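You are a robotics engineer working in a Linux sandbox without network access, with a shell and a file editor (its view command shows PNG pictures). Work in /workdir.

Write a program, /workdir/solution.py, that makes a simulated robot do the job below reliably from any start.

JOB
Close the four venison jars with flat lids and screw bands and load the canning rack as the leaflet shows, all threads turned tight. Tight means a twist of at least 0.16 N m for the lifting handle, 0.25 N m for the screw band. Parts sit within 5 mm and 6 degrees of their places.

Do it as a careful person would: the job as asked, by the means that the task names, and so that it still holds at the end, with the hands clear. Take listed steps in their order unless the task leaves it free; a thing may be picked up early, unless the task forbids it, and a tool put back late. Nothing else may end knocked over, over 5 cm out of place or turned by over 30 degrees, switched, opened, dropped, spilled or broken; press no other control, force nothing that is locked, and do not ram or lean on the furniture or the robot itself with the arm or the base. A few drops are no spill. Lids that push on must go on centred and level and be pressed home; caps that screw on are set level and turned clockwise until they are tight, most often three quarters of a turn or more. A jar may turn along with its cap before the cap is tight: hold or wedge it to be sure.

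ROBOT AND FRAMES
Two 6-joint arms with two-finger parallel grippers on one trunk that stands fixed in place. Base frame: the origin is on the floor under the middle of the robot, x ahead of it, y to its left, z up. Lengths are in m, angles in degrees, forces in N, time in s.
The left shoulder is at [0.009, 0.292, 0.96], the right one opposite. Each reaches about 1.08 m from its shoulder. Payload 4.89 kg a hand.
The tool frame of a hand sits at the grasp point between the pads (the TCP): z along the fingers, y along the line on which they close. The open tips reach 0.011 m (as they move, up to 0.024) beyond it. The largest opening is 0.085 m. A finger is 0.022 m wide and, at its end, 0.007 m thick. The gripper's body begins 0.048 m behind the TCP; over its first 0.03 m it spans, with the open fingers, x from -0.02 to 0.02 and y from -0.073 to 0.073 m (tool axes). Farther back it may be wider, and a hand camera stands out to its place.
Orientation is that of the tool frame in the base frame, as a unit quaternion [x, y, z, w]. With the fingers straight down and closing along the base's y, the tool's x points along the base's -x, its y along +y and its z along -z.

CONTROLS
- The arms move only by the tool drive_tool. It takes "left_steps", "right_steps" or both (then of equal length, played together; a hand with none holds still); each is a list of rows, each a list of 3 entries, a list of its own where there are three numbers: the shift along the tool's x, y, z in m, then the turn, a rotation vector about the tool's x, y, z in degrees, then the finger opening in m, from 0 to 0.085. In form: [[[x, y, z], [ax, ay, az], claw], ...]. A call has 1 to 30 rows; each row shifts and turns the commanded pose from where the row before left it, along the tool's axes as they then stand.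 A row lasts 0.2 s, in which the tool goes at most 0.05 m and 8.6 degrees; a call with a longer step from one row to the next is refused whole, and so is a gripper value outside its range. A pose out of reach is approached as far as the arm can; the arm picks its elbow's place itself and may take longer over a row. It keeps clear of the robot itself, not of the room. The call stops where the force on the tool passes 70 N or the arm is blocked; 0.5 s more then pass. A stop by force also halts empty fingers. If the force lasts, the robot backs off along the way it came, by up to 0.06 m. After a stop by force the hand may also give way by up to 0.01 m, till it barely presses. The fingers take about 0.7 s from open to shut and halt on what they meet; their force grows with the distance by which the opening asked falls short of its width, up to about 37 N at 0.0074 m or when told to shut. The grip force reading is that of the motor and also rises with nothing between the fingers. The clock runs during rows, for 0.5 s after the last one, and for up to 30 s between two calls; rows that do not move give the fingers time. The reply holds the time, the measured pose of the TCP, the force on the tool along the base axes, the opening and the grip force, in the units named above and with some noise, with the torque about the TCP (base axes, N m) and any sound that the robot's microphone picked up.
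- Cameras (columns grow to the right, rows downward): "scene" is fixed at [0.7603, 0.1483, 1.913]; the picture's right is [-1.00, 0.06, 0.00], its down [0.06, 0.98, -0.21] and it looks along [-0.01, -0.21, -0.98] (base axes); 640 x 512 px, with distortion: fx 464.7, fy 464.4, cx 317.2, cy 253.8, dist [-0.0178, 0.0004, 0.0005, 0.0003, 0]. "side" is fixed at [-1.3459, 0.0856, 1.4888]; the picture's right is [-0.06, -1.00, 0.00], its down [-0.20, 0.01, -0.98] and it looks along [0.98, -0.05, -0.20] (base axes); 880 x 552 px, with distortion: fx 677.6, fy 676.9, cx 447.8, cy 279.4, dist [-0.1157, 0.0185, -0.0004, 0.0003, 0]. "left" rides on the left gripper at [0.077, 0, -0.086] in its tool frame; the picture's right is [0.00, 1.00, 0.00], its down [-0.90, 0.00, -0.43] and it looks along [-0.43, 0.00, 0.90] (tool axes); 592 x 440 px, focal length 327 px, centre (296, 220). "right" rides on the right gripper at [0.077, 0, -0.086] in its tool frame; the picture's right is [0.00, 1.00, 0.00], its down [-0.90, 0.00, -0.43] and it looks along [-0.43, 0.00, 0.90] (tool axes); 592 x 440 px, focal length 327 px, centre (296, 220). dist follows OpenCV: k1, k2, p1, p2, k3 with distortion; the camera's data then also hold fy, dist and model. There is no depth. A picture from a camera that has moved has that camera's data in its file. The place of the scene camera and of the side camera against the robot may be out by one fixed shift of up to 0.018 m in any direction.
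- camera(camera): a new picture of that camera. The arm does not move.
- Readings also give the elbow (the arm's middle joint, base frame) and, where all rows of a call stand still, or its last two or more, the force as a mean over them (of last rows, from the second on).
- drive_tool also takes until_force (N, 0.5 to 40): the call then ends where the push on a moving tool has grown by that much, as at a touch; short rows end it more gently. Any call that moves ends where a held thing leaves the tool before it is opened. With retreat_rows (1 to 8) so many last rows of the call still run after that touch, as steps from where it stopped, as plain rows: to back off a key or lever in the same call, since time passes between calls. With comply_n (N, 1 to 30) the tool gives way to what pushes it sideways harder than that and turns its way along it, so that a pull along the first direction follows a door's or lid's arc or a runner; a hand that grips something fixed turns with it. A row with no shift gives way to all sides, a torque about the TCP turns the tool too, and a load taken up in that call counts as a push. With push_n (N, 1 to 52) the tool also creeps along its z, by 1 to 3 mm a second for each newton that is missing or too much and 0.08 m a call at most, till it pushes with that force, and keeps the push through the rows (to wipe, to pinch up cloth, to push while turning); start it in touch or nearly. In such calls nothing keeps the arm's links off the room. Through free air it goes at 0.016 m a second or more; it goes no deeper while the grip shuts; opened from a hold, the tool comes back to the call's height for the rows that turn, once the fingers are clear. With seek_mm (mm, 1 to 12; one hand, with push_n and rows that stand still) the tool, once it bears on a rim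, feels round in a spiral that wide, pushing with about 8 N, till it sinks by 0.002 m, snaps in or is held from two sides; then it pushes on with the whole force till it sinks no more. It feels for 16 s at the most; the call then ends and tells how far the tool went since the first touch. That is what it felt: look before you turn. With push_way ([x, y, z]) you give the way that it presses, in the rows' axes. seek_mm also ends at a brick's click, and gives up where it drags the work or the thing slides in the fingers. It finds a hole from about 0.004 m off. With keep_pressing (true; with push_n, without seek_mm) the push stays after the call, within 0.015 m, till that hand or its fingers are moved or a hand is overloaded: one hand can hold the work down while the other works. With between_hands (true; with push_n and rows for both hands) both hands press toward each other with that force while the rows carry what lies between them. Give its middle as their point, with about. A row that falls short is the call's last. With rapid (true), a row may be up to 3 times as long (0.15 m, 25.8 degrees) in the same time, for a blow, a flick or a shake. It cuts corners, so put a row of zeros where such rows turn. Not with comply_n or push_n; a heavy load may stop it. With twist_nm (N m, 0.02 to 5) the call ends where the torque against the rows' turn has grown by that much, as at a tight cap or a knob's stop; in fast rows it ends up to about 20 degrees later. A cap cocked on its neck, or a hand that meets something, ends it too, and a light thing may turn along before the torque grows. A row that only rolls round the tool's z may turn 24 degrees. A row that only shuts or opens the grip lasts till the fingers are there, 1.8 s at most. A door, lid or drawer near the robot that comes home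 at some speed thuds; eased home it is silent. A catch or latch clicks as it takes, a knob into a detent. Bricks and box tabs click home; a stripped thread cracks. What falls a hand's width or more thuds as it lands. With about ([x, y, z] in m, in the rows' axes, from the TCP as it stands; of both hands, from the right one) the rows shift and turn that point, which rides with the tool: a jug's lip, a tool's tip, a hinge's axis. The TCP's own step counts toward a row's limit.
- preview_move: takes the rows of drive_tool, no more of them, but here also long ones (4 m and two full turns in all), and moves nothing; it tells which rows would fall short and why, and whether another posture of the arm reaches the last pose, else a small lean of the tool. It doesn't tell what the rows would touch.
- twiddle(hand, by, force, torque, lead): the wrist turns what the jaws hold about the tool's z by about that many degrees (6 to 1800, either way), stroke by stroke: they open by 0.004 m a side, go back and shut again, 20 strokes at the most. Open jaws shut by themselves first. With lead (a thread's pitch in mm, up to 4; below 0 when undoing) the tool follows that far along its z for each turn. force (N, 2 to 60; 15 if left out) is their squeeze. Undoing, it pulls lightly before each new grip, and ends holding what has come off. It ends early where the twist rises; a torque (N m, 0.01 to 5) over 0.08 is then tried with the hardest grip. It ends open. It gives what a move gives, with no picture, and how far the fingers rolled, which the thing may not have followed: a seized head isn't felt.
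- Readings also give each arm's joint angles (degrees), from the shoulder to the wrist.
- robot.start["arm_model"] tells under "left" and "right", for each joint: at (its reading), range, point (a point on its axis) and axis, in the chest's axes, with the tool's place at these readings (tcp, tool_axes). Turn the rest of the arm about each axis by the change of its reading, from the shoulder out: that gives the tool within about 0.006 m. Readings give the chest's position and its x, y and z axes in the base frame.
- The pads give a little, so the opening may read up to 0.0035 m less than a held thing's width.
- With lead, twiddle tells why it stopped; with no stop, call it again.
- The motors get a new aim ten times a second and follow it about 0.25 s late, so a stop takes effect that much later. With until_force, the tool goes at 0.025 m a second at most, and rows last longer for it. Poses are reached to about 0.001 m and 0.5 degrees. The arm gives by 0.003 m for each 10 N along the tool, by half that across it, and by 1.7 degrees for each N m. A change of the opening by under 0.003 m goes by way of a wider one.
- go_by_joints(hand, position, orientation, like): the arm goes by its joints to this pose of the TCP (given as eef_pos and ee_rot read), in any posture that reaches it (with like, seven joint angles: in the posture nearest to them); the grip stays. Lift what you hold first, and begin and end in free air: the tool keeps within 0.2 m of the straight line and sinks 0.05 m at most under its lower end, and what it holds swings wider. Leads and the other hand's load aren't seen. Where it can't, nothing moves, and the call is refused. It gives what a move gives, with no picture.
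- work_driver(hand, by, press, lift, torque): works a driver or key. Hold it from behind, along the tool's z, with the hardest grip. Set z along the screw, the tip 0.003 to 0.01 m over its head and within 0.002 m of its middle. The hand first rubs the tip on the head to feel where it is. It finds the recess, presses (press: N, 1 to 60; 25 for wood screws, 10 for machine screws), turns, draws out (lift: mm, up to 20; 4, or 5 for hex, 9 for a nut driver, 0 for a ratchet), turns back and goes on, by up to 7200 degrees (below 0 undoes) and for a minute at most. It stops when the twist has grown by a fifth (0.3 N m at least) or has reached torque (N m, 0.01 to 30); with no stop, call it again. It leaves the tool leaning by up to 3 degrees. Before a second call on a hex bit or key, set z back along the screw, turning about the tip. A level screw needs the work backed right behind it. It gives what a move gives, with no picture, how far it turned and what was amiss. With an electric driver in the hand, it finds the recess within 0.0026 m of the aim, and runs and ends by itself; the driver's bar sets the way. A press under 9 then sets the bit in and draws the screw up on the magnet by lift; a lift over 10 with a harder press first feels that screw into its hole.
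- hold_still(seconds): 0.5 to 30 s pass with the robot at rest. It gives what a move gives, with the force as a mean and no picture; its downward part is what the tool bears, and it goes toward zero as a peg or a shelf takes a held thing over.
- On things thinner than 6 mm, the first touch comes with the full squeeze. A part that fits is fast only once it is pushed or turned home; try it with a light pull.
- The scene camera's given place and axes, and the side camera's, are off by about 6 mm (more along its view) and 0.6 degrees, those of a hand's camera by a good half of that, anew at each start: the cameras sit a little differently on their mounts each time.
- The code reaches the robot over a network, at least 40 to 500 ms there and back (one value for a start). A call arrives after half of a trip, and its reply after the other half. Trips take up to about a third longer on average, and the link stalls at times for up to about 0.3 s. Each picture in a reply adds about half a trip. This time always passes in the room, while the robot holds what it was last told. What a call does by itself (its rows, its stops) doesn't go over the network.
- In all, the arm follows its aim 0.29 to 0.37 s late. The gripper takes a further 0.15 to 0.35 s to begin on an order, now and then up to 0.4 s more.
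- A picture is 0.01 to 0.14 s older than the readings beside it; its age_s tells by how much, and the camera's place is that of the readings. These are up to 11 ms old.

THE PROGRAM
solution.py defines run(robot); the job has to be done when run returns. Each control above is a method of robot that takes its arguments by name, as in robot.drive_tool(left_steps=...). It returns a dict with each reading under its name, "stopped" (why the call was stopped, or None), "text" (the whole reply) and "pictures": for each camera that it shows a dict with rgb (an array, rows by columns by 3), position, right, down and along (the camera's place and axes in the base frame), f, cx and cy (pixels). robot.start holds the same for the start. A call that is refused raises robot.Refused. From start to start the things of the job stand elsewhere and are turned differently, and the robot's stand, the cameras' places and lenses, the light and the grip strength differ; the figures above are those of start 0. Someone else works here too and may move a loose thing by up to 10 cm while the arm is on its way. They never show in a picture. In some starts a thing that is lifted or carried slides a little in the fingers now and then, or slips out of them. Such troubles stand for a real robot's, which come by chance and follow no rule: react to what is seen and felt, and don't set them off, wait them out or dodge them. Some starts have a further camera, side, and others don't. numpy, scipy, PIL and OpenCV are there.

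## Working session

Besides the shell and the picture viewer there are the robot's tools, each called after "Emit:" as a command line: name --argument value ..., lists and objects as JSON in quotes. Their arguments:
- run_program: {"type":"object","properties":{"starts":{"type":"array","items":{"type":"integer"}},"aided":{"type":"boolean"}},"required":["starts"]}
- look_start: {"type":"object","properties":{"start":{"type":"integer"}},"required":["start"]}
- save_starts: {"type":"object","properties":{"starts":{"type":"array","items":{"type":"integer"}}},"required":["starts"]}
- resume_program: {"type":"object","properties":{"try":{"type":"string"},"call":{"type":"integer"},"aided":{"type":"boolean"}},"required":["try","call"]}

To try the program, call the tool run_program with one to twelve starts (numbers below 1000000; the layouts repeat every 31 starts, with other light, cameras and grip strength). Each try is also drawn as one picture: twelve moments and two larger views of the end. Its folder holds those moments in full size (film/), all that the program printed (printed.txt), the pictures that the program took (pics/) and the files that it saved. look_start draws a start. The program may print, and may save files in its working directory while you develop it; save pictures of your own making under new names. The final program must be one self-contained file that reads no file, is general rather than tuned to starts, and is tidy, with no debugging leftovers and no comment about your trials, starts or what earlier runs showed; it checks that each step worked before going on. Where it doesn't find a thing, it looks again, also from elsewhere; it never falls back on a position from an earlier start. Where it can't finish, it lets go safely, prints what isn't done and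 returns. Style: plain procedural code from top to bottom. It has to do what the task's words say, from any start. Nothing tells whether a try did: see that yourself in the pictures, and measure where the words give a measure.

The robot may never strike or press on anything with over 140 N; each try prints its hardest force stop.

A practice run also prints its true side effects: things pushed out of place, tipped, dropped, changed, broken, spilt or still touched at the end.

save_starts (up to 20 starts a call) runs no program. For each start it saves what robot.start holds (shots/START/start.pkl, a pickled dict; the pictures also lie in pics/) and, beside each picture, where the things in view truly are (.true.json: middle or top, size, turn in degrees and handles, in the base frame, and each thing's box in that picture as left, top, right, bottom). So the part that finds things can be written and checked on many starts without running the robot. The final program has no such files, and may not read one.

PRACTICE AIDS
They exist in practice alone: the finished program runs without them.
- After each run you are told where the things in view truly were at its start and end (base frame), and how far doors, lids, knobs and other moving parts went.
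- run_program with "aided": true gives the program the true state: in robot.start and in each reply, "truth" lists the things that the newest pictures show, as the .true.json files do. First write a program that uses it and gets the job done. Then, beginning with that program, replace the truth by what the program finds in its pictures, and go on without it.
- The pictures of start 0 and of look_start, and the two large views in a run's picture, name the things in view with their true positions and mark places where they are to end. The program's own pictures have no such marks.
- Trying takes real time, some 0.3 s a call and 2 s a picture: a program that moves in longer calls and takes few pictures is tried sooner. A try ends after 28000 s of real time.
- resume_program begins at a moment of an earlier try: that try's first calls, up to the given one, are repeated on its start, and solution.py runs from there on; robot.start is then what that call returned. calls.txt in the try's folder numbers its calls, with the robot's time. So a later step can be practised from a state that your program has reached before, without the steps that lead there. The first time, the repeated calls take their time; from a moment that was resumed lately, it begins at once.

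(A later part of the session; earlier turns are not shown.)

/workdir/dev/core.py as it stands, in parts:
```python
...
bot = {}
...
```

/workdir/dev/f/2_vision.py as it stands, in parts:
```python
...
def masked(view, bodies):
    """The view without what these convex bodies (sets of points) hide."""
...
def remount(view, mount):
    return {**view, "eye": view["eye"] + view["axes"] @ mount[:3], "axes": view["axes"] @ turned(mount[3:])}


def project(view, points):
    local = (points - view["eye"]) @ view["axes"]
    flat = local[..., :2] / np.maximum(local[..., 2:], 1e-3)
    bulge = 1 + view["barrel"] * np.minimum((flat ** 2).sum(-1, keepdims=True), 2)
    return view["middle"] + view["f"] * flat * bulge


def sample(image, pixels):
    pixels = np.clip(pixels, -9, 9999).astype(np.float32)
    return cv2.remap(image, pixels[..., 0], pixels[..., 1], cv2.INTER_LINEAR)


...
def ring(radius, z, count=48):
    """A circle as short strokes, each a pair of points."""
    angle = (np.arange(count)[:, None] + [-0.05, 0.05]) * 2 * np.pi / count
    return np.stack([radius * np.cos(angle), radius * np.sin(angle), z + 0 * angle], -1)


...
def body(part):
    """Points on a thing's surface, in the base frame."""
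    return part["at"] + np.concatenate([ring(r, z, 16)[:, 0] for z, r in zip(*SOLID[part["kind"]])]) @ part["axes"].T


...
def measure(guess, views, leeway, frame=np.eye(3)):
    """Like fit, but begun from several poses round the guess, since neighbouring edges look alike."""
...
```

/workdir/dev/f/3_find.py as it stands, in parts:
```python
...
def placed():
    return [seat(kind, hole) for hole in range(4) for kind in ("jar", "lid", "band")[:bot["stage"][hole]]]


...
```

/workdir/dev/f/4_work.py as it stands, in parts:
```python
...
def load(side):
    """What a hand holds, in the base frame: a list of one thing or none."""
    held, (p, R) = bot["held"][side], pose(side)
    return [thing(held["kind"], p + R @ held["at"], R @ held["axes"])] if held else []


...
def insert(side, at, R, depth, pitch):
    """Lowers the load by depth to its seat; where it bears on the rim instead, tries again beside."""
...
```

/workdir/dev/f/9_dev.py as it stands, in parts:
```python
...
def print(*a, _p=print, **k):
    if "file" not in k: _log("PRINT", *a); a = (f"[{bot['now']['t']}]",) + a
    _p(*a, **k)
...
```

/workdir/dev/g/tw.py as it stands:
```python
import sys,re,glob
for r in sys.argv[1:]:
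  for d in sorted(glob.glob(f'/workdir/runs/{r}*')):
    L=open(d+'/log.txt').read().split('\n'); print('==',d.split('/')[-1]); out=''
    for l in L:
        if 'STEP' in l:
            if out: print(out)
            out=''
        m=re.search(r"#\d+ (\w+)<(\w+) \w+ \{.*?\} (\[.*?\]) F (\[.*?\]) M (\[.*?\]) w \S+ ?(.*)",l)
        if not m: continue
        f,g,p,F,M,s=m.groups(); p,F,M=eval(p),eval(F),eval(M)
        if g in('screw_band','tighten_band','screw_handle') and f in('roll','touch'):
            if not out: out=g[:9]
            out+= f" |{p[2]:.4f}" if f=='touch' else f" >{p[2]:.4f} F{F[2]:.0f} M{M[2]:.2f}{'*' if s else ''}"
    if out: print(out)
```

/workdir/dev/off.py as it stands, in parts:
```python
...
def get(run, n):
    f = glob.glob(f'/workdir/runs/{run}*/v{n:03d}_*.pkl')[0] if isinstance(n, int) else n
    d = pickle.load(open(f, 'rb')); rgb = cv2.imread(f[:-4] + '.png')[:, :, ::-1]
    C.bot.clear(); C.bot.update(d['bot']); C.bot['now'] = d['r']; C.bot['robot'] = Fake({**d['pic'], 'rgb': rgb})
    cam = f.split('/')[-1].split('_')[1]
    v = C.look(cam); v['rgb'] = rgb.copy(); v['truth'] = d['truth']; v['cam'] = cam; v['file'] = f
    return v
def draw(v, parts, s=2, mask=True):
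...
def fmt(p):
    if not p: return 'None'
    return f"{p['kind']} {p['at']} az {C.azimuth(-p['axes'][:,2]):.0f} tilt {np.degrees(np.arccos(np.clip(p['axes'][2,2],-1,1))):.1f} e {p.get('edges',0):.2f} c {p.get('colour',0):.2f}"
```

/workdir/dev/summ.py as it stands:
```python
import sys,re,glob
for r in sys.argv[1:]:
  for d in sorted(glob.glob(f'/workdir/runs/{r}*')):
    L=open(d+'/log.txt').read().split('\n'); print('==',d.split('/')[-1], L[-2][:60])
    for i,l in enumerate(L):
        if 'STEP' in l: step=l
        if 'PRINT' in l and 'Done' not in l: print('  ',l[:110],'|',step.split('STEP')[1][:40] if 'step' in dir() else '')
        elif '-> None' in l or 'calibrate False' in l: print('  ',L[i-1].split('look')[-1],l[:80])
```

Emit:
run_program --starts '[0,1,5,7,8,9,10,11,12,13,14,15]' --aided true

```text
start 0: the program ran to its end; ended at 1510 s after 717 calls; force stops 0; side effects: none; picture: runs/026_start0/film.png
truly, at the start (base frame, m): canning rack middle [0.657, -0.008, 0.938], turned -45.0 degrees; venison jar middle [0.461, 0.066, 0.96], turned -23.0 degrees; flat lid middle [0.928, -0.121, 0.932], turned -46.0 degrees; venison jar middle [0.559, 0.138, 0.96], turned 38.0 degrees; flat lid middle [0.987, -0.184, 0.932], turned -46.0 degrees; venison jar middle [0.477, 0.196, 0.96], turned 92.0 degrees; flat lid middle [0.864, -0.182, 0.932], turned -46.0 degrees; venison jar middle [0.647, 0.333, 0.96], turned 147.0 degrees; flat lid middle [0.924, -0.244, 0.932], turned -46.0 degrees; lifting handle middle [0.716, 0.136, 0.923], turned 43.0 degrees; screw band middle [0.728, -0.192, 0.922], turned -57.0 degrees; screw band middle [0.797, -0.249, 0.922], turned 132.0 degrees; screw band middle [0.847, -0.35, 0.922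], turned -29.0 degrees; screw band middle [0.793, -0.108, 0.922], turned -28.0 degrees
truly, at the end (base frame, m): canning rack middle [0.657, -0.008, 0.938], turned -45.0 degrees; venison jar middle [0.659, -0.072, 0.966], turned -47.0 degrees; flat lid middle [0.659, -0.072, 1.011], turned -89.0 degrees; venison jar middle [0.723, -0.006, 0.966], turned -5.0 degrees; flat lid middle [0.594, -0.006, 1.011], turned -90.0 degrees; venison jar middle [0.658, 0.059, 0.966], turned 52.0 degrees; flat lid middle [0.724, -0.006, 1.011], turned -97.0 degrees; venison jar middle [0.594, -0.007, 0.966], turned 96.0 degrees; flat lid middle [0.657, 0.059, 1.011], turned -93.0 degrees; lifting handle middle [0.657, -0.008, 1.009], turned -131.0 degrees; screw band middle [0.659, -0.072, 1.008], turned 169.0 degrees; screw band middle [0.658, 0.059, 1.008], turned 7.0 degrees; screw band middle [0.594, -0.007, 1.008], turned -144.0 degrees; screw band middle [0.723, -0.006, 1.008], turned 91.0 degrees; kitchen scale middle [0.474, 0.728, 0.923], turned -45.0 degrees
[248.0] While loading a jar: a jar is no longer where it was.
[1510.2] Done.

start 1: the program ran to its end; ended at 1666 s after 769 calls; force stops 0; side effects: none; picture: runs/026_start1/film.png
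truly, at the start (base frame, m): canning rack middle [0.586, -0.008, 0.938], turned -45.0 degrees; venison jar middle [0.386, 0.044, 0.96], turned -9.0 degrees; flat lid middle [0.847, -0.134, 0.932], turned -37.0 degrees; venison jar middle [0.462, 0.177, 0.96], turned 45.0 degrees; flat lid middle [0.915, -0.187, 0.932], turned -37.0 degrees; venison jar middle [0.374, 0.247, 0.96], turned -13.0 degrees; flat lid middle [0.793, -0.204, 0.932], turned -37.0 degrees; venison jar middle [0.507, 0.306, 0.96], turned 151.0 degrees; flat lid middle [0.862, -0.257, 0.932], turned -37.0 degrees; lifting handle middle [0.645, 0.136, 0.923], turned 43.0 degrees; screw band middle [0.643, -0.191, 0.922], turned -47.0 degrees; screw band middle [0.705, -0.252, 0.922], turned -45.0 degrees; screw band middle [0.768, -0.346, 0.922], turned -168.0 degrees; screw band middle [0.707, -0.132, 0.922], turned -43.0 degrees
truly, at the end (base frame, m): canning rack middle [0.587, -0.008, 0.938], turned -45.0 degrees; venison jar middle [0.653, -0.007, 0.966], turned -20.0 degrees; flat lid middle [0.588, -0.072, 1.011], turned -68.0 degrees; venison jar middle [0.588, -0.071, 0.966], turned 15.0 degrees; flat lid middle [0.524, -0.007, 1.011], turned -65.0 degrees; venison jar middle [0.589, 0.058, 0.966], turned -56.0 degrees; flat lid middle [0.653, -0.007, 1.011], turned -82.0 degrees; venison jar middle [0.524, -0.006, 0.966], turned 101.0 degrees; flat lid middle [0.589, 0.059, 1.011], turned -35.0 degrees; lifting handle middle [0.587, -0.008, 1.009], turned -129.0 degrees; screw band middle [0.653, -0.007, 1.008], turned -100.0 degrees; screw band middle [0.589, 0.058, 1.008], turned -167.0 degrees; screw band middle [0.524, -0.006, 1.008], turned 79.0 degrees; screw band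 middle [0.588, -0.071, 1.008], turned 173.0 degrees; kitchen scale tare button middle [0.381, 0.629, 0.933], slid to -0.0 (shut 0.0, open 0.002); measuring jug middle [0.665, 0.552, 0.986], turned 115.0 degrees
truly, parts that move: kitchen scale tare button slides from 0 (shut) to 2 (open) mm: -0 at the start, -0 to -0 on the way, -0 at the end
[293.8] While loading a jar: the jar slipped out of the fingers.
[1418.4] While fitting the handle: the rack is not to be seen.
[1665.6] Done.

start 5: the program ran to its end; ended at 1556 s after 719 calls; force stops 0; side effects: none; picture: runs/026_start5/film.png
truly, at the start (base frame, m): canning rack middle [0.564, -0.016, 0.938], turned -44.0 degrees; venison jar middle [0.397, 0.096, 0.96], turned -43.0 degrees; flat lid middle [0.849, -0.134, 0.932], turned -39.0 degrees; venison jar middle [0.506, 0.152, 0.96], turned 34.0 degrees; flat lid middle [0.916, -0.188, 0.932], turned -39.0 degrees; venison jar middle [0.42, 0.208, 0.96], turned 95.0 degrees; flat lid middle [0.794, -0.203, 0.932], turned -39.0 degrees; venison jar middle [0.585, 0.333, 0.96], turned -158.0 degrees; flat lid middle [0.861, -0.257, 0.932], turned -39.0 degrees; lifting handle middle [0.652, 0.114, 0.923], turned 42.0 degrees; screw band middle [0.64, -0.197, 0.922], turned -44.0 degrees; screw band middle [0.704, -0.289, 0.922], turned -24.0 degrees; screw band middle [0.79, -0.341, 0.922], turned 142.0 degrees; screw band middle [0.748, -0.086, 0.922], turned -34.0 degrees
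truly, at the end (base frame, m): canning rack middle [0.565, -0.015, 0.938], turned -44.0 degrees; venison jar middle [0.567, -0.079, 0.966], turned -45.0 degrees; flat lid middle [0.567, -0.078, 1.011], turned -78.0 degrees; venison jar middle [0.632, -0.014, 0.966], turned 2.0 degrees; flat lid middle [0.502, -0.015, 1.011], turned -68.0 degrees; venison jar middle [0.565, 0.048, 0.966], turned 56.0 degrees; flat lid middle [0.632, -0.013, 1.011], turned -84.0 degrees; venison jar middle [0.502, -0.015, 0.966], turned 145.0 degrees; flat lid middle [0.565, 0.049, 1.011], turned -38.0 degrees; lifting handle middle [0.565, -0.015, 1.009], turned -125.0 degrees; screw band middle [0.632, -0.014, 1.008], turned -170.0 degrees; screw band middle [0.565, 0.048, 1.008], turned -145.0 degrees; screw band middle [0.502, -0.015, 1.008], turned 26.0 degrees; screw band middle [0.567, -0.079, 1.008], turned 173.0 degrees; measuring jug middle [0.664, 0.552, 0.986], turned 115.0 degrees
[1556.0] Done.

start 7: the program ran to its end; ended at 1881 s after 771 calls; force stops 0; side effects: none; picture: runs/026_start7/film.png
truly, at the start (base frame, m): canning rack middle [0.643, 0.047, 0.938], turned -41.0 degrees; venison jar middle [0.47, 0.126, 0.96], turned 108.0 degrees; flat lid middle [0.955, -0.047, 0.932], turned -54.0 degrees; venison jar middle [0.581, 0.218, 0.96], turned 29.0 degrees; flat lid middle [1.005, -0.117, 0.932], turned -54.0 degrees; venison jar middle [0.483, 0.271, 0.96], turned 81.0 degrees; flat lid middle [0.884, -0.099, 0.932], turned -54.0 degrees; venison jar middle [0.626, 0.365, 0.96], turned -172.0 degrees; flat lid middle [0.934, -0.169, 0.932], turned -54.0 degrees; lifting handle middle [0.716, 0.206, 0.923], turned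 43.0 degrees; screw band middle [0.703, -0.123, 0.922], turned -36.0 degrees; screw band middle [0.742, -0.223, 0.922], turned -84.0 degrees; screw band middle [0.86, -0.25, 0.922], turned 152.0 degrees; screw band middle [0.802, -0.024, 0.922], turned -47.0 degrees; steel mixing bowl middle [0.863, 0.297, 0.976], turned -45.0 degrees
truly, at the end (base frame, m): canning rack middle [0.643, 0.047, 0.938], turned -42.0 degrees; venison jar middle [0.647, -0.015, 0.966], turned 81.0 degrees; flat lid middle [0.647, -0.015, 1.011], turned -104.0 degrees; venison jar middle [0.709, 0.053, 0.966], turned -9.0 degrees; flat lid middle [0.578, 0.045, 1.011], turned -101.0 degrees; venison jar middle [0.64, 0.114, 0.966], turned 39.0 degrees; flat lid middle [0.709, 0.054, 1.011], turned -90.0 degrees; venison jar middle [0.578, 0.045, 0.966], turned 131.0 degrees; flat lid middle [0.641, 0.115, 1.011], turned -81.0 degrees; lifting handle middle [0.643, 0.047, 1.009], turned -133.0 degrees; screw band middle [0.709, 0.053, 1.008], turned 152.0 degrees; screw band middle [0.64, 0.114, 1.008], turned 154.0 degrees; screw band middle [0.578, 0.045, 1.008], turned 29.0 degrees; screw band middle [0.647, -0.015, 1.008], turned 115.0 degrees
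[337.4] While loading a jar: a jar is no longer where it was.
[1491.2] While fitting the handle: the rack is not to be seen.
[1526.6] While fitting the handle: the rack is not to be seen.
[1566.7] While fitting the handle: the rack is not to be seen.
[1609.2] While fitting the handle: the rack is not to be seen.
[1644.5] While fitting the handle: the rack is not to be seen.
[1881.2] Done.

start 8: the program ran to its end; ended at 1506 s after 731 calls; force stops 0; side effects: none; picture: runs/026_start8/film.png
truly, at the start (base frame, m): canning rack middle [0.577, 0.055, 0.938], turned -41.0 degrees; venison jar middle [0.425, 0.146, 0.96], turned -134.0 degrees; flat lid middle [0.865, -0.064, 0.932], turned -53.0 degrees; venison jar middle [0.491, 0.203, 0.96], turned 25.0 degrees; flat lid middle [0.917, -0.133, 0.932], turned -53.0 degrees; venison jar middle [0.414, 0.266, 0.96], turned 88.0 degrees; flat lid middle [0.795, -0.118, 0.932], turned -53.0 degrees; venison jar middle [0.517, 0.345, 0.96], turned -161.0 degrees; flat lid middle [0.847, -0.186, 0.932], turned -53.0 degrees; lifting handle middle [0.645, 0.206, 0.923], turned 43.0 degrees; screw band middle [0.637, -0.144, 0.922], turned -54.0 degrees; screw band middle [0.709, -0.196, 0.922], turned -44.0 degrees; screw band middle [0.796, -0.267, 0.922], turned -47.0 degrees; screw band middle [0.738, -0.025, 0.922], turned -65.0 degrees
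truly, at the end (base frame, m): canning rack middle [0.578, 0.055, 0.938], turned -41.0 degrees; venison jar middle [0.584, -0.008, 0.966], turned -151.0 degrees; flat lid middle [0.584, -0.008, 1.011], turned -79.0 degrees; venison jar middle [0.644, 0.061, 0.966], turned -21.0 degrees; flat lid middle [0.515, 0.052, 1.011], turned -85.0 degrees; venison jar middle [0.575, 0.119, 0.966], turned 45.0 degrees; flat lid middle [0.643, 0.062, 1.011], turned -89.0 degrees; venison jar middle [0.515, 0.051, 0.966], turned 144.0 degrees; flat lid middle [0.574, 0.119, 1.011], turned -79.0 degrees; lifting handle middle [0.578, 0.055, 1.009], turned -130.0 degrees; screw band middle [0.644, 0.061, 1.008], turned 176.0 degrees; screw band middle [0.575, 0.119, 1.008], turned -166.0 degrees; screw band middle [0.515, 0.051, 1.008], turned -165.0 degrees; screw band middle [0.584, -0.008, 1.008], turned 124.0 degrees; kitchen scale tare button middle [0.381, 0.699, 0.933], slid to -0.0 (shut 0.0, open 0.002); measuring jug middle [0.665, 0.622, 0.986], turned 115.0 degrees
truly, parts that move: kitchen scale tare button slides from 0 (shut) to 2 (open) mm: -0 at the start, -0 to -0 on the way, -0 at the end
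[1505.7] Done.

start 9: the program ran to its end; ended at 1463 s after 686 calls; force stops 0; side effects: none; picture: runs/026_start9/film.png
truly, at the start (base frame, m): canning rack middle [0.622, 0.098, 0.938], turned -45.0 degrees; venison jar middle [0.474, 0.164, 0.96], turned -46.0 degrees; flat lid middle [0.898, -0.039, 0.932], turned -46.0 degrees; venison jar middle [0.535, 0.245, 0.96], turned 27.0 degrees; flat lid middle [0.958, -0.1, 0.932], turned -46.0 degrees; venison jar middle [0.477, 0.364, 0.96], turned 95.0 degrees; flat lid middle [0.835, -0.1, 0.932], turned -46.0 degrees; venison jar middle [0.391, 0.249, 0.96], turned -74.0 degrees; flat lid middle [0.895, -0.162, 0.932], turned -46.0 degrees; lifting handle middle [0.681, 0.242, 0.923], turned 43.0 degrees; screw band middle [0.674, -0.092, 0.922], turned -37.0 degrees; screw band middle [0.726, -0.167, 0.922], turned -39.0 degrees; screw band middle [0.798, -0.228, 0.922], turned 99.0 degrees; screw band middle [0.783, -0.003, 0.922], turned -72.0 degrees; steel mixing bowl middle [0.827, 0.332, 0.976], turned -45.0 degrees
truly, at the end (base frame, m): canning rack middle [0.622, 0.099, 0.938], turned -45.0 degrees; venison jar middle [0.687, 0.101, 0.966], turned -100.0 degrees; flat lid middle [0.624, 0.034, 1.011], turned -80.0 degrees; venison jar middle [0.624, 0.034, 0.966], turned -17.0 degrees; flat lid middle [0.558, 0.101, 1.011], turned -90.0 degrees; venison jar middle [0.559, 0.1, 0.966], turned 31.0 degrees; flat lid middle [0.687, 0.101, 1.011], turned -80.0 degrees; venison jar middle [0.623, 0.165, 0.966], turned -119.0 degrees; flat lid middle [0.623, 0.166, 1.011], turned -90.0 degrees; lifting handle middle [0.622, 0.099, 1.009], turned -128.0 degrees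; screw band middle [0.687, 0.101, 1.008], turned -154.0 degrees; screw band middle [0.623, 0.165, 1.008], turned -163.0 degrees; screw band middle [0.559, 0.1, 1.008], turned -21.0 degrees; screw band middle [0.624, 0.034, 1.008], turned 154.0 degrees
[1462.9] Done.

start 10: the program ran to its end; ended at 1489 s after 738 calls; force stops 0; side effects: none; picture: runs/026_start10/film.png
truly, at the start (base frame, m): canning rack middle [0.633, 0.107, 0.938], turned -44.0 degrees; venison jar middle [0.473, 0.245, 0.96], turned -36.0 degrees; flat lid middle [0.927, -0.008, 0.932], turned -48.0 degrees; venison jar middle [0.606, 0.331, 0.96], turned 44.0 degrees; flat lid middle [0.985, -0.072, 0.932], turned -48.0 degrees; venison jar middle [0.436, 0.37, 0.96], turned -161.0 degrees; flat lid middle [0.862, -0.067, 0.932], turned -48.0 degrees; venison jar middle [0.675, 0.454, 0.96], turned 167.0 degrees; flat lid middle [0.92, -0.131, 0.932], turned -48.0 degrees; lifting handle middle [0.715, 0.25, 0.923], turned 44.0 degrees; screw band middle [0.695, -0.075, 0.922], turned -50.0 degrees; screw band middle [0.759, -0.148, 0.922], turned -29.0 degrees; screw band middle [0.852, -0.21, 0.922], turned 178.0 degrees; screw band middle [0.818, 0.031, 0.922], turned -52.0 degrees; steel mixing bowl middle [0.863, 0.368, 0.976], turned -45.0 degrees
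truly, at the end (base frame, m): canning rack middle [0.634, 0.107, 0.938], turned -44.0 degrees; venison jar middle [0.701, 0.109, 0.966], turned -82.0 degrees; flat lid middle [0.635, 0.043, 1.011], turned -98.0 degrees; venison jar middle [0.635, 0.043, 0.966], turned -11.0 degrees; flat lid middle [0.569, 0.108, 1.011], turned -94.0 degrees; venison jar middle [0.634, 0.174, 0.966], turned 136.0 degrees; flat lid middle [0.7, 0.109, 1.011], turned -84.0 degrees; venison jar middle [0.57, 0.108, 0.966], turned 102.0 degrees; flat lid middle [0.633, 0.175, 1.011], turned -80.0 degrees; lifting handle middle [0.634, 0.107, 1.009], turned -134.0 degrees; screw band middle [0.701, 0.109, 1.008], turned 162.0 degrees; screw band middle [0.634, 0.174, 1.008], turned -157.0 degrees; screw band middle [0.57, 0.108, 1.008], turned 58.0 degrees; screw band middle [0.635, 0.043, 1.008], turned 170.0 degrees
[1489.3] Done.

start 11: the program ran to its end; ended at 1636 s after 706 calls; force stops 0; side effects: none; picture: runs/026_start11/film.png
truly, at the start (base frame, m): canning rack middle [0.644, 0.052, 0.938], turned -38.0 degrees; venison jar middle [0.46, 0.111, 0.96], turned -52.0 degrees; flat lid middle [0.938, -0.057, 0.932], turned -49.0 degrees; venison jar middle [0.554, 0.202, 0.96], turned 22.0 degrees; flat lid middle [0.994, -0.122, 0.932], turned -49.0 degrees; venison jar middle [0.478, 0.271, 0.96], turned 100.0 degrees; flat lid middle [0.871, -0.115, 0.932], turned -49.0 degrees; venison jar middle [0.639, 0.371, 0.96], turned -178.0 degrees; flat lid middle [0.927, -0.18, 0.932], turned -49.0 degrees; lifting handle middle [0.716, 0.206, 0.923], turned 43.0 degrees; screw band middle [0.734, -0.124, 0.922], turned -47.0 degrees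; screw band middle [0.783, -0.188, 0.922], turned -47.0 degrees; screw band middle [0.847, -0.268, 0.922], turned -67.0 degrees; screw band middle [0.818, -0.033, 0.922], turned -48.0 degrees; steel mixing bowl middle [0.863, 0.297, 0.976], turned -45.0 degrees
truly, at the end (base frame, m): canning rack middle [0.644, 0.052, 0.938], turned -38.0 degrees; venison jar middle [0.652, -0.01, 0.966], turned -74.0 degrees; flat lid middle [0.652, -0.009, 1.011], turned -101.0 degrees; venison jar middle [0.71, 0.061, 0.966], turned -9.0 degrees; flat lid middle [0.58, 0.048, 1.011], turned -97.0 degrees; venison jar middle [0.638, 0.117, 0.966], turned 56.0 degrees; flat lid middle [0.709, 0.061, 1.011], turned -81.0 degrees; venison jar middle [0.58, 0.047, 0.966], turned 129.0 degrees; flat lid middle [0.638, 0.117, 1.011], turned -97.0 degrees; lifting handle middle [0.644, 0.052, 1.009], turned -131.0 degrees; screw band middle [0.71, 0.061, 1.008], turned -177.0 degrees; screw band middle [0.638, 0.117, 1.008], turned -175.0 degrees; screw band middle [0.58, 0.047, 1.008], turned 173.0 degrees; screw band middle [0.652, -0.01, 1.008], turned 175.0 degrees
[1402.5] While fitting the handle: the rack is not to be seen.
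[1635.7] Done.

start 12: the program ran to its end; ended at 1413 s after 699 calls; force stops 0; side effects: none; picture: runs/026_start12/film.png
truly, at the start (base frame, m): canning rack middle [0.657, -0.008, 0.938], turned -45.0 degrees; venison jar middle [0.455, 0.06, 0.96], turned -39.0 degrees; flat lid middle [0.971, -0.095, 0.932], turned -54.0 degrees; venison jar middle [0.57, 0.143, 0.96], turned 27.0 degrees; flat lid middle [1.021, -0.165, 0.932], turned -54.0 degrees; venison jar middle [0.483, 0.193, 0.96], turned 113.0 degrees; flat lid middle [0.899, -0.146, 0.932], turned -54.0 degrees; venison jar middle [0.671, 0.307, 0.96], turned 136.0 degrees; flat lid middle [0.949, -0.216, 0.932], turned -54.0 degrees; lifting handle middle [0.716, 0.136, 0.923], turned 43.0 degrees; screw band middle [0.721, -0.195, 0.922], turned -51.0 degrees; screw band middle [0.817, -0.223, 0.922], turned -30.0 degrees; screw band middle [0.86, -0.318, 0.922], turned 0.0 degrees; screw band middle [0.795, -0.107, 0.922], turned -46.0 degrees
truly, at the end (base frame, m): canning rack middle [0.657, -0.008, 0.938], turned -45.0 degrees; venison jar middle [0.659, -0.072, 0.966], turned -62.0 degrees; flat lid middle [0.659, -0.072, 1.011], turned -109.0 degrees; venison jar middle [0.724, -0.008, 0.966], turned -10.0 degrees; flat lid middle [0.594, -0.007, 1.011], turned -103.0 degrees; venison jar middle [0.659, 0.056, 0.966], turned 74.0 degrees; flat lid middle [0.723, -0.008, 1.011], turned -92.0 degrees; venison jar middle [0.594, -0.007, 0.966], turned 83.0 degrees; flat lid middle [0.659, 0.056, 1.011], turned -87.0 degrees; lifting handle middle [0.657, -0.008, 1.009], turned -133.0 degrees; screw band middle [0.724, -0.008, 1.008], turned -166.0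 degrees; screw band middle [0.659, 0.056, 1.008], turned -159.0 degrees; screw band middle [0.594, -0.007, 1.008], turned -121.0 degrees; screw band middle [0.659, -0.072, 1.008], turned 130.0 degrees
[1412.7] Done.

start 13: the program ran to its end; ended at 1744 s after 727 calls; force stops 0; side effects: none; picture: runs/026_start13/film.png
truly, at the start (base frame, m): canning rack middle [0.646, 0.06, 0.938], turned -41.0 degrees; venison jar middle [0.459, 0.119, 0.96], turned -71.0 degrees; flat lid middle [0.914, -0.069, 0.932], turned -37.0 degrees; venison jar middle [0.562, 0.21, 0.96], turned 20.0 degrees; flat lid middle [0.983, -0.12, 0.932], turned -37.0 degrees; venison jar middle [0.49, 0.277, 0.96], turned 103.0 degrees; flat lid middle [0.861, -0.14, 0.932], turned -37.0 degrees; venison jar middle [0.66, 0.36, 0.96], turned 153.0 degrees; flat lid middle [0.93, -0.191, 0.932], turned -37.0 degrees; lifting handle middle [0.716, 0.206, 0.923], turned 43.0 degrees; screw band middle [0.711, -0.151, 0.922], turned -44.0 degrees; screw band middle [0.796, -0.204, 0.922], turned -43.0 degrees; screw band middle [0.845, -0.283, 0.922], turned -41.0 degrees; screw band middle [0.859, 0.019, 0.922], turned -60.0 degrees; steel mixing bowl middle [0.863, 0.297, 0.976], turned -45.0 degrees
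truly, at the end (base frame, m): canning rack middle [0.646, 0.06, 0.938], turned -41.0 degrees; venison jar middle [0.652, -0.004, 0.966], turned -98.0 degrees; flat lid middle [0.653, -0.004, 1.011], turned -74.0 degrees; venison jar middle [0.713, 0.065, 0.966], turned -33.0 degrees; flat lid middle [0.582, 0.057, 1.011], turned -83.0 degrees; venison jar middle [0.643, 0.126, 0.966], turned 58.0 degrees; flat lid middle [0.713, 0.065, 1.011], turned -85.0 degrees; venison jar middle [0.582, 0.057, 0.966], turned 98.0 degrees; flat lid middle [0.643, 0.127, 1.011], turned -80.0 degrees; lifting handle middle [0.646, 0.06, 1.009], turned -121.0 degrees; screw band middle [0.713, 0.065, 1.008], turned -175.0 degrees; screw band middle [0.643, 0.126, 1.008], turned -167.0 degrees; screw band middle [0.582, 0.057, 1.008], turned -161.0 degrees; screw band middle [0.652, -0.004, 1.008], turned 162.0 degrees
[277.0] While loading a jar: a jar is no longer where it was.
[653.7] While laying a lid: the lid is not between the fingers.
[716.5] While laying a lid: the lid is not between the fingers.
[777.7] While laying a lid: the lid is not between the fingers.
[1744.1] Done.

start 14: the program ran to its end; ended at 1455 s after 668 calls; force stops 0; side effects: none; picture: runs/026_start14/film.png
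truly, at the start (base frame, m): canning rack middle [0.609, 0.156, 0.938], turned -46.0 degrees; venison jar middle [0.429, 0.255, 0.96], turned -52.0 degrees; flat lid middle [0.865, 0.052, 0.932], turned -34.0 degrees; venison jar middle [0.545, 0.323, 0.96], turned -2.0 degrees; flat lid middle [0.936, 0.004, 0.932], turned -34.0 degrees; venison jar middle [0.435, 0.402, 0.96], turned 121.0 degrees; flat lid middle [0.816, -0.02, 0.932], turned -34.0 degrees; venison jar middle [0.559, 0.484, 0.96], turned 159.0 degrees; flat lid middle [0.887, -0.069, 0.932], turned -34.0 degrees; lifting handle middle [0.681, 0.312, 0.923], turned 43.0 degrees; screw band middle [0.657, -0.028, 0.922], turned -44.0 degrees; screw band middle [0.742, -0.097, 0.922], turned 115.0 degrees; screw band middle [0.816, -0.165, 0.922], turned -32.0 degrees; screw band middle [0.738, 0.059, 0.922], turned -45.0 degrees; steel mixing bowl middle [0.827, 0.403, 0.976], turned -45.0 degrees
truly, at the end (base frame, m): canning rack middle [0.609, 0.156, 0.938], turned -47.0 degrees; venison jar middle [0.608, 0.092, 0.966], turned -99.0 degrees; flat lid middle [0.608, 0.093, 1.011], turned -83.0 degrees; venison jar middle [0.676, 0.155, 0.966], turned -59.0 degrees; flat lid middle [0.545, 0.157, 1.011], turned -82.0 degrees; venison jar middle [0.612, 0.222, 0.966], turned 50.0 degrees; flat lid middle [0.676, 0.156, 1.011], turned -90.0 degrees; venison jar middle [0.545, 0.157, 0.966], turned 84.0 degrees; flat lid middle [0.612, 0.223, 1.011], turned -81.0 degrees; lifting handle middle [0.609, 0.156, 1.009], turned -136.0 degrees; screw band middle [0.676, 0.155, 1.008], turned 166.0 degrees; screw band middle [0.612, 0.222, 1.008], turned -12.0 degrees; screw band middle [0.545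, 0.157, 1.008], turned -152.0 degrees; screw band middle [0.608, 0.092, 1.008], turned 75.0 degrees
[1455.2] Done.

start 15: the program ran to its end; ended at 1658 s after 713 calls; force stops 0; side effects: none; picture: runs/026_start15/film.png
truly, at the start (base frame, m): canning rack middle [0.612, 0.017, 0.938], turned -48.0 degrees; venison jar middle [0.432, 0.102, 0.96], turned -44.0 degrees; flat lid middle [0.891, -0.061, 0.932], turned -42.0 degrees; venison jar middle [0.524, 0.176, 0.96], turned -3.0 degrees; flat lid middle [0.955, -0.118, 0.932], turned -42.0 degrees; venison jar middle [0.434, 0.236, 0.96], turned 41.0 degrees; flat lid middle [0.833, -0.127, 0.932], turned -42.0 degrees; venison jar middle [0.473, 0.327, 0.96], turned 175.0 degrees; flat lid middle [0.897, -0.184, 0.932], turned -42.0 degrees; lifting handle middle [0.681, 0.171, 0.923], turned 43.0 degrees; screw band middle [0.687, -0.158, 0.922], turned -38.0 degrees; screw band middle [0.73, -0.242, 0.922], turned -39.0 degrees; screw band middle [0.838, -0.281, 0.922], turned 158.0 degrees; screw band middle [0.738, -0.082, 0.922], turned -45.0 degrees
truly, at the end (base frame, m): canning rack middle [0.612, 0.018, 0.938], turned -48.0 degrees; venison jar middle [0.611, -0.047, 0.966], turned -74.0 degrees; flat lid middle [0.611, -0.047, 1.011], turned -83.0 degrees; venison jar middle [0.679, 0.016, 0.966], turned -43.0 degrees; flat lid middle [0.55, 0.021, 1.011], turned -88.0 degrees; venison jar middle [0.617, 0.084, 0.966], turned -34.0 degrees; flat lid middle [0.679, 0.016, 1.011], turned -95.0 degrees; venison jar middle [0.55, 0.02, 0.966], turned 118.0 degrees; flat lid middle [0.617, 0.083, 1.011], turned -88.0 degrees; lifting handle middle [0.612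, 0.018, 1.009], turned -156.0 degrees; screw band middle [0.611, -0.047, 1.008], turned -169.0 degrees; screw band middle [0.617, 0.084, 1.008], turned -161.0 degrees; screw band middle [0.55, 0.02, 1.008], turned 42.0 degrees; screw band middle [0.679, 0.016, 1.008], turned 59.0 degrees; measuring jug middle [0.7, 0.587, 0.986], turned 115.0 degrees
[1658.3] Done.
```

```bash
cd /workdir; python dev/summ.py 026 | grep -v checkrack | cut -c1-140; python dev/g/tw.py 026 | grep -E "==|screw_han" | sed 's/ F[0-9-]*//g; s/>1.0/ /g' | cut -c1-220; grep -h SOUND runs/026*/log.txt | cut -c1-150 | head
```

```text
== 026_start0 [1510.2 2443] PRINT Done.
    v027_left_pick [248.0 884]   again jar -> None 
   [248.0 884] PRINT While loading a jar: a jar is no longer where it was. |  #56 loading a jar 0 [0, 0, 0, 0] loose 
== 026_start1 [1665.6 2853] PRINT Done.
   [293.8 1058] PRINT While loading a jar: the jar slipped out of the fingers. |  #56 loading a jar 0 [0, 0, 0, 0] loose 
   [1418.4 2404] PRINT While fitting the handle: the rack is not to be seen. |  #648 fitting the handle None [4, 4, 4, 
== 026_start10 [1489.3 2264] PRINT Done.
== 026_start11 [1635.7 2567] PRINT Done.
   [1402.5 2096] PRINT While fitting the handle: the rack is not to be seen. |  #603 fitting the handle None [4, 4, 4, 
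== 026_start12 [1412.7 2175] PRINT Done.
== 026_start13 [1744.1 2807] PRINT Done.
    v027_left_pick [277.0 1006]   again jar -> None 
   [277.0 1006] PRINT While loading a jar: a jar is no longer where it was. |  #56 loading a jar 0 [0, 0, 0, 0] loose 
   [653.7 1421] PRINT While laying a lid: the lid is not between the fingers. |  #234 laying a lid 2 [2, 2, 1, 1] loose 
   [716.5 1488] PRINT While laying a lid: the lid is not between the fingers. |  #251 laying a lid 2 [2, 2, 1, 1] loose 
   [777.7 1551] PRINT While laying a lid: the lid is not between the fingers. |  #268 laying a lid 2 [2, 2, 1, 1] loose 
== 026_start14 [1455.2 2251] PRINT Done.
== 026_start15 [1658.3 2696] PRINT Done.
== 026_start5 [1556.0 2492] PRINT Done.
== 026_start7 [1881.2 2893] PRINT Done.
    v032_left_pick [337.4 1056]   again jar -> None 
   [337.4 1056] PRINT While loading a jar: a jar is no longer where it was. |  #85 loading a jar 1 [1, 0, 0, 0] loose 
   [1491.2 2261] PRINT While fitting the handle: the rack is not to be seen. |  #622 fitting the handle None [4, 4, 4, 
   [1526.6 2328] PRINT While fitting the handle: the rack is not to be seen. |  #634 fitting the handle None [4, 4, 4, 
   [1566.7 2396] PRINT While fitting the handle: the rack is not to be seen. |  #645 fitting the handle None [4, 4, 4, 
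   [1609.2 2479] PRINT While fitting the handle: the rack is not to be seen. |  #656 fitting the handle None [4, 4, 4, 
   [1644.5 2538] PRINT While fitting the handle: the rack is not to be seen. |  #667 fitting the handle None [4, 4, 4, 
== 026_start8 [1505.7 2394] PRINT Done.
== 026_start9 [1462.9 2450] PRINT Done.
== 026_start0
screw_han  773 M0.06  769 M0.00  766 M0.05  761 M0.06  750 M0.03  747 M-0.15*  747 M0.23  747 M0.26  746 M0.26  746 M0.33
== 026_start1
screw_han  777 M0.07  765 M0.05  756 M0.04  753 M0.05  747 M0.02  748 M-0.20*  747 M0.20  746 M0.22  746 M0.31
== 026_start10
screw_han  775 M0.05  769 M0.04  766 M0.00  759 M0.05  752 M0.06  748 M-0.20*  747 M0.18  747 M0.25  747 M0.27  747 M0.30  747 M0.33
== 026_start11
screw_han  775 M0.05  774 M0.07  773 M0.02  769 M0.04  759 M0.07  758 M-0.17*  758 M0.21  757 M0.25  757 M0.28  757 M0.30  757 M0.29  757 M0.45
== 026_start12
screw_han  771 M0.00  768 M0.07  765 M0.03  759 M0.03  756 M0.06  749 M-0.16*  749 M0.22  749 M0.22  748 M0.26  748 M0.31
== 026_start13
screw_han  777 M0.03  764 M0.03  762 M0.01  755 M0.06  751 M0.04  743 M-0.17*  743 M0.18  743 M0.24  742 M0.26  742 M0.32
== 026_start14
screw_han  777 M0.03  773 M0.04  768 M0.08  760 M0.07  756 M0.03  753 M-0.19*  751 M0.21  750 M0.24  749 M0.28  749 M0.29  748 M0.30  748 M0.30  746 M0.66
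== 026_start15
screw_han  772 M0.04  770 M0.04  767 M0.01  758 M0.03  757 M0.02  751 M-0.18*  750 M0.20  749 M0.23  749 M0.26  749 M0.27  748 M0.28  748 M0.37
== 026_start5
screw_han  782 M0.04  771 M0.06  766 M0.04  757 M0.02  753 M0.04  752 M-0.15*  751 M0.16  751 M0.21  751 M0.26  750 M0.29  750 M0.31
== 026_start7
screw_han  770 M0.04  771 M0.05  762 M0.05  751 M0.03  749 M0.00  744 M-0.19*  745 M0.19  745 M0.22  744 M0.24  744 M0.29  743 M0.33
== 026_start8
screw_han  779 M0.06  773 M0.03  767 M0.04  767 M0.06  761 M0.05  750 M-0.19*  746 M0.21  745 M0.20  743 M0.29  741 M0.30  740 M0.31
== 026_start9
screw_han  779 M0.02  774 M0.01  772 M0.01  764 M0.05  754 M0.04  746 M-0.15*  745 M0.21  745 M0.24  745 M0.23  745 M0.26  744 M0.30  744 M0.29  742 M0.95
```

```bash
cd /workdir; grep -A6 "STEP #234" runs/026_start13/log.txt | cut -c1-200;  grep -A6 "STEP #285" runs/026_start13/log.txt | cut -c1-200; grep STEP runs/026_start15/log.txt | cut -c1-90 | sed -n '1p;5,10p;17,18p'; cat > dev/g/t2.py <<'E'
import sys; sys.path.insert(0,'/workdir/dev')
from off import *
ims=[]
fs=sorted(glob.glob('/workdir/runs/026_start7/*checkrack.pkl'))[4:7]+sorted(glob.glob('/workdir/runs/026_start11/*checkrack.pkl'))[4:6]
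for f in fs:
    v=get('',f); v=C.masked(v,[C.body(p) for p in C.placed()+C.load('left')])
    r=C.measure(C.bot['rack'],[v],[0.004,0.004,0.001,0,0,3]); print(f[-30:],fmt(r),(r['at']-C.bot['rack']['at'])*1000)
    ims.append(draw(v,[r],0.85))
f=sorted(glob.glob('/workdir/runs/026_start13/*right_pick.pkl'))[5]; v=get('',f); ims.append(draw(v,[],0.85,False)); print(f)
cv2.imwrite('/tmp/a.png',np.vstack([np.hstack(ims[:3]),np.hstack(ims[3:])]))
E
python dev/g/t2.py
```

```text
[632.9 1409] STEP #234 laying a lid 2 [2, 2, 1, 1] loose bababababohalili
[647.9 1416] look v060_right_pick
[647.9 1417]   again lid -> lid [ 0.9302 -0.1905  0.9342] az -180 tilt 0.0 e 0.74 c 1.00 err [0.2 0.5 2.2] ttilt 0 moved [ 0.  -0.5  0.2]
[653.7]   #241 touch<pick right {'until_force': 6} [0.9145, -0.1961, 0.9832] F [-1.3, 1.7, 0.0] M [-0.11, -0.04, -0.03] w 0.0677 row 5 (right hand): the force on the tool changed by as muc
[653.7 1420] look v061_right_pick
[653.7 1421]   again lid -> lid [ 0.9303 -0.1905  0.934 ] az -180 tilt 0.0 e 0.69 c 1.00 err [0.3 0.5 2. ] ttilt 0 moved [ 0.1  0.  -0.1]
[653.7 1421] PRINT While laying a lid: the lid is not between the fingers.
[243.8 964] STEP #56 loading a jar 0 [0, 0, 0, 0] loose bababababohajajajajalililili
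[507.9 1237] STEP #176 laying a lid 0 [1, 1, 1, 1] loose bababababohalililili
[573.1 1301] STEP #208 laying a lid 1 [2, 1, 1, 1] loose bababababohalilili
[626.9 1364] STEP #236 laying a lid 2 [2, 2, 1, 1] loose bababababohalili
[682.4 1420] STEP #265 laying a lid 3 [2, 2, 2, 1] loose bababababohali
[744.4 1477] STEP #298 screwing a band on 0 [2, 2, 2, 2] loose bababababoha
[863.0 1599] STEP #350 screwing a band on 1 [3, 2, 2, 2] loose babababoha
[1415.0 2178] STEP #602 fitting the handle None [4, 4, 4, 4] loose boha
[1518.5 2408] STEP #653 fitting the handle None [4, 4, 4, 4] loose bo
start7/v094_left_checkrack.pkl rack [0.6438 0.0474 0.9436] az -180 tilt 0.0 e 0.34 c 1.00 [ 0.8222  0.2715 -0.3021]
start7/v095_left_checkrack.pkl rack [0.6436 0.0474 0.9438] az -180 tilt 0.0 e 0.37 c 1.00 [ 0.6337  0.3084 -0.0965]
start7/v096_left_checkrack.pkl rack [0.6439 0.0471 0.9437] az -180 tilt 0.0 e 0.36 c 1.00 [ 0.8786  0.0295 -0.1899]
tart11/v091_left_checkrack.pkl rack [0.6433 0.0522 0.9446] az -180 tilt 0.0 e 0.39 c 1.00 [0.2531 0.3644 0.0326]
tart11/v092_left_checkrack.pkl rack [0.6436 0.0522 0.9447] az -180 tilt 0.0 e 0.39 c 1.00 [0.5388 0.3048 0.1274]
/workdir/runs/026_start13/v061_right_pick.pkl
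```

View /tmp/a.png

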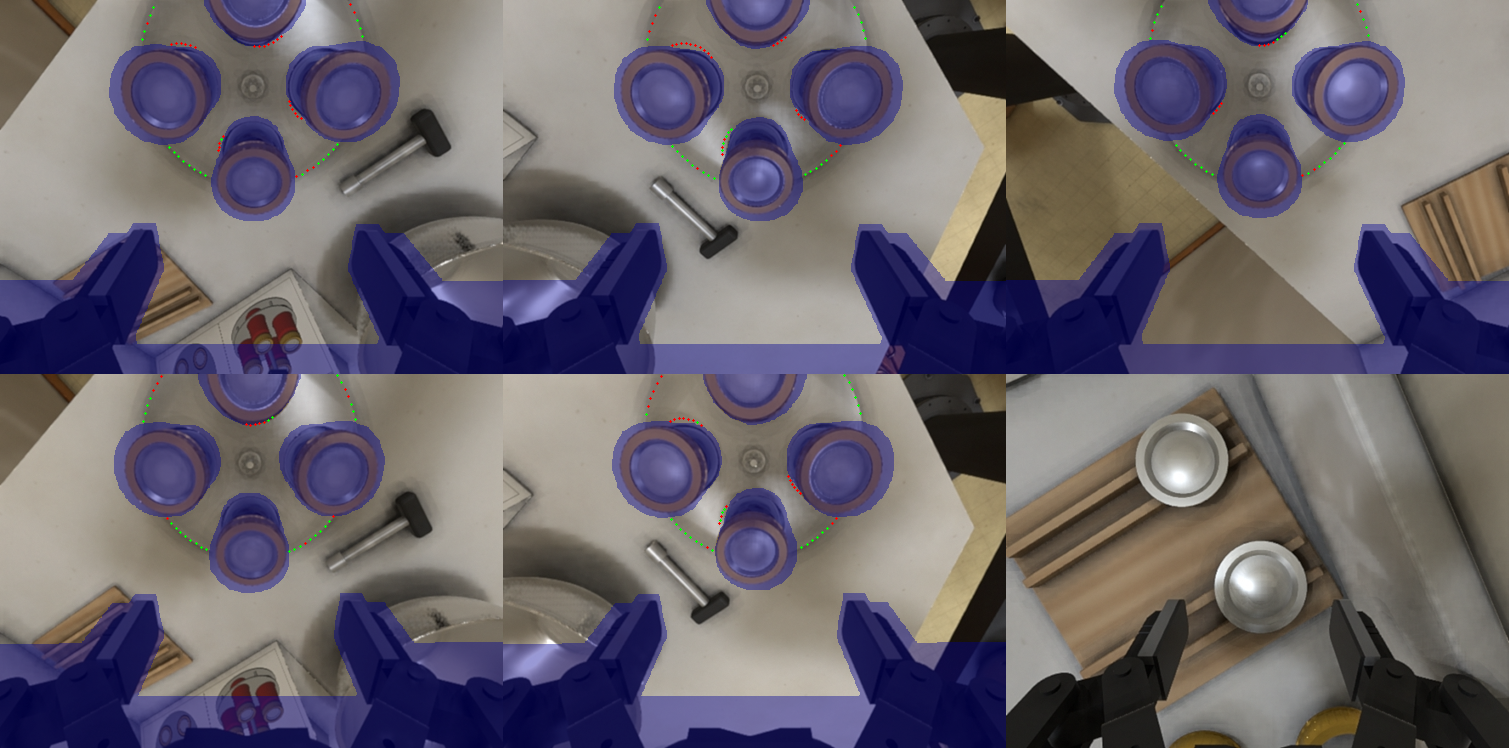

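```bash
cd /workdir; cat > dev/g/t3.py <<'E'
import sys; sys.path.insert(0,'/workdir/dev')
from off import *
rs=np.arange(0.002,0.016,0.0004); zs=np.arange(-0.002,0.022,0.001); S=np.zeros((len(zs),len(rs))); n=0; crops=[]
for d in sorted(glob.glob('/workdir/runs/026*')):
    for f in sorted(glob.glob(d+'/*left_checkrack.pkl'))[:5:2]+sorted(glob.glob(d+'/*right_calibrate.pkl'))[1:4:2]:
        v=get('',f)
        if 'calib' in f:
            st=pickle.load(open(sorted(glob.glob(d+'/s0*.pkl'))[0],'rb'))['bot']; v=C.remount(v,st['mount']['right']-C.bot['mount']['right']); R=st['rack']
        else: R=C.bot['rack']
        for i,z in enumerate(zs):
            P=np.array([[C.ring(r+s,z,40)[:,0] for r in rs] for s in (-.0004,.0004)])+R['at']
            a,b=[C.sample(v['light'],C.project(v,p)) for p in P]
            g=np.linalg.norm(a-b,axis=2); S[i]+=(g**2/(g**2+0.05**2)).mean(1)
        n+=1
        if 'check' in f and len(crops)<24:
            u=C.project(v,R['at']+[0,0,.005]).astype(int); crops.append(cv2.resize(v['rgb'][u[1]-24:u[1]+24,u[0]-24:u[0]+24,::-1],None,fx=2.5,fy=2.5,interpolation=cv2.INTER_CUBIC))
S/=n
for j,r in enumerate(rs):
    i=S[:,j].argmax()
    if 0<j<len(rs)-1 and S[i,j]>=S[:,j-1].max() and S[i,j]>=S[:,j+1].max(): print(round(r,4),round(zs[i],3),S[i,j].round(2), S[::2,j].round(2))
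cv2.imwrite('/tmp/a.png',np.vstack([np.hstack(crops[:12]),np.hstack(crops[12:])]))
E
python dev/g/t3.py; grep -B8 "slipped" runs/026_start1/log.txt | cut -c1-170 | tail -5;  grep -A12 "slipped" runs/026_start1/log.txt | grep "scan jar"| cut -c1-130; awk '/STEP/{s=$0} /again rack -> None/{print substr(s,index(s,"STEP")+10,18)}' runs/026*/log.txt | sort | uniq -c
```

```text
0.0028 0.019 0.9 [0.56 0.61 0.63 0.64 0.64 0.62 0.6  0.63 0.72 0.82 0.89 0.89]
0.0076 0.015 0.56 [0.51 0.48 0.47 0.5  0.51 0.51 0.51 0.54 0.56 0.56 0.54 0.52]
0.0084 -0.001 0.56 [0.55 0.56 0.55 0.54 0.54 0.53 0.54 0.54 0.54 0.54 0.54 0.54]
0.0104 0.006 0.77 [0.66 0.67 0.68 0.74 0.77 0.74 0.68 0.63 0.6  0.57 0.55 0.52]
0.0144 0.01 0.44 [0.39 0.38 0.36 0.37 0.38 0.42 0.44 0.44 0.43 0.42 0.41 0.36]
[287.4 1052] look v028_left_pick
[287.4 1053]   again jar -> jar [0.386  0.0435 0.9606] az -180 tilt 0.0 e 0.45 c 0.80 err [ 0.  -0.5  0.6] ttilt 0 moved [-0.4  0.2  0.7]
[290.5 1055]   grip 0.0 0.0601 29.8
[293.8]   #70 move<pick left {} [0.3853, 0.0432, 1.0431] F [0.2, -0.2, -0.7] M [0.01, -0.05, -0.02] w 0.0 row 3 (left hand): the held thing left the tool; the comman
[293.8 1058] PRINT While loading a jar: the jar slipped out of the fingers.
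[302.3 1098]   scan jar [0.3729 0.0393 0.9603] az -83 tilt 0.7 e 0.48 c 0.99 err [-0.1 -0.7  0.3] ttilt 0
[302.3 1098]   scan jar [0.462  0.1773 0.9601] az -122 tilt 0.2 e 0.49 c 0.92 err [0.  0.3 0.1] ttilt 0
[302.3 1098]   scan jar [0.3739 0.2475 0.9589] az 143 tilt 1.4 e 0.42 c 0.84 err [-0.1  0.5 -1.1] ttilt 0
[302.3 1098]   scan jar [0.3729 0.0393 0.9601] az -85 tilt 0.8 e 0.48 c 0.99 err [-0.1 -0.7  0.1] ttilt 0
[302.3 1098]   scan jar [0.4621 0.1773 0.96  ] az -117 tilt 0.2 e 0.49 c 0.92 err [0.1 0.3 0. ] ttilt 0
[302.3 1098]   scan jar [0.3739 0.2475 0.9589] az 146 tilt 1.3 e 0.43 c 0.84 err [-0.1  0.5 -1.1] ttilt 0
     25 fitting the handle
```

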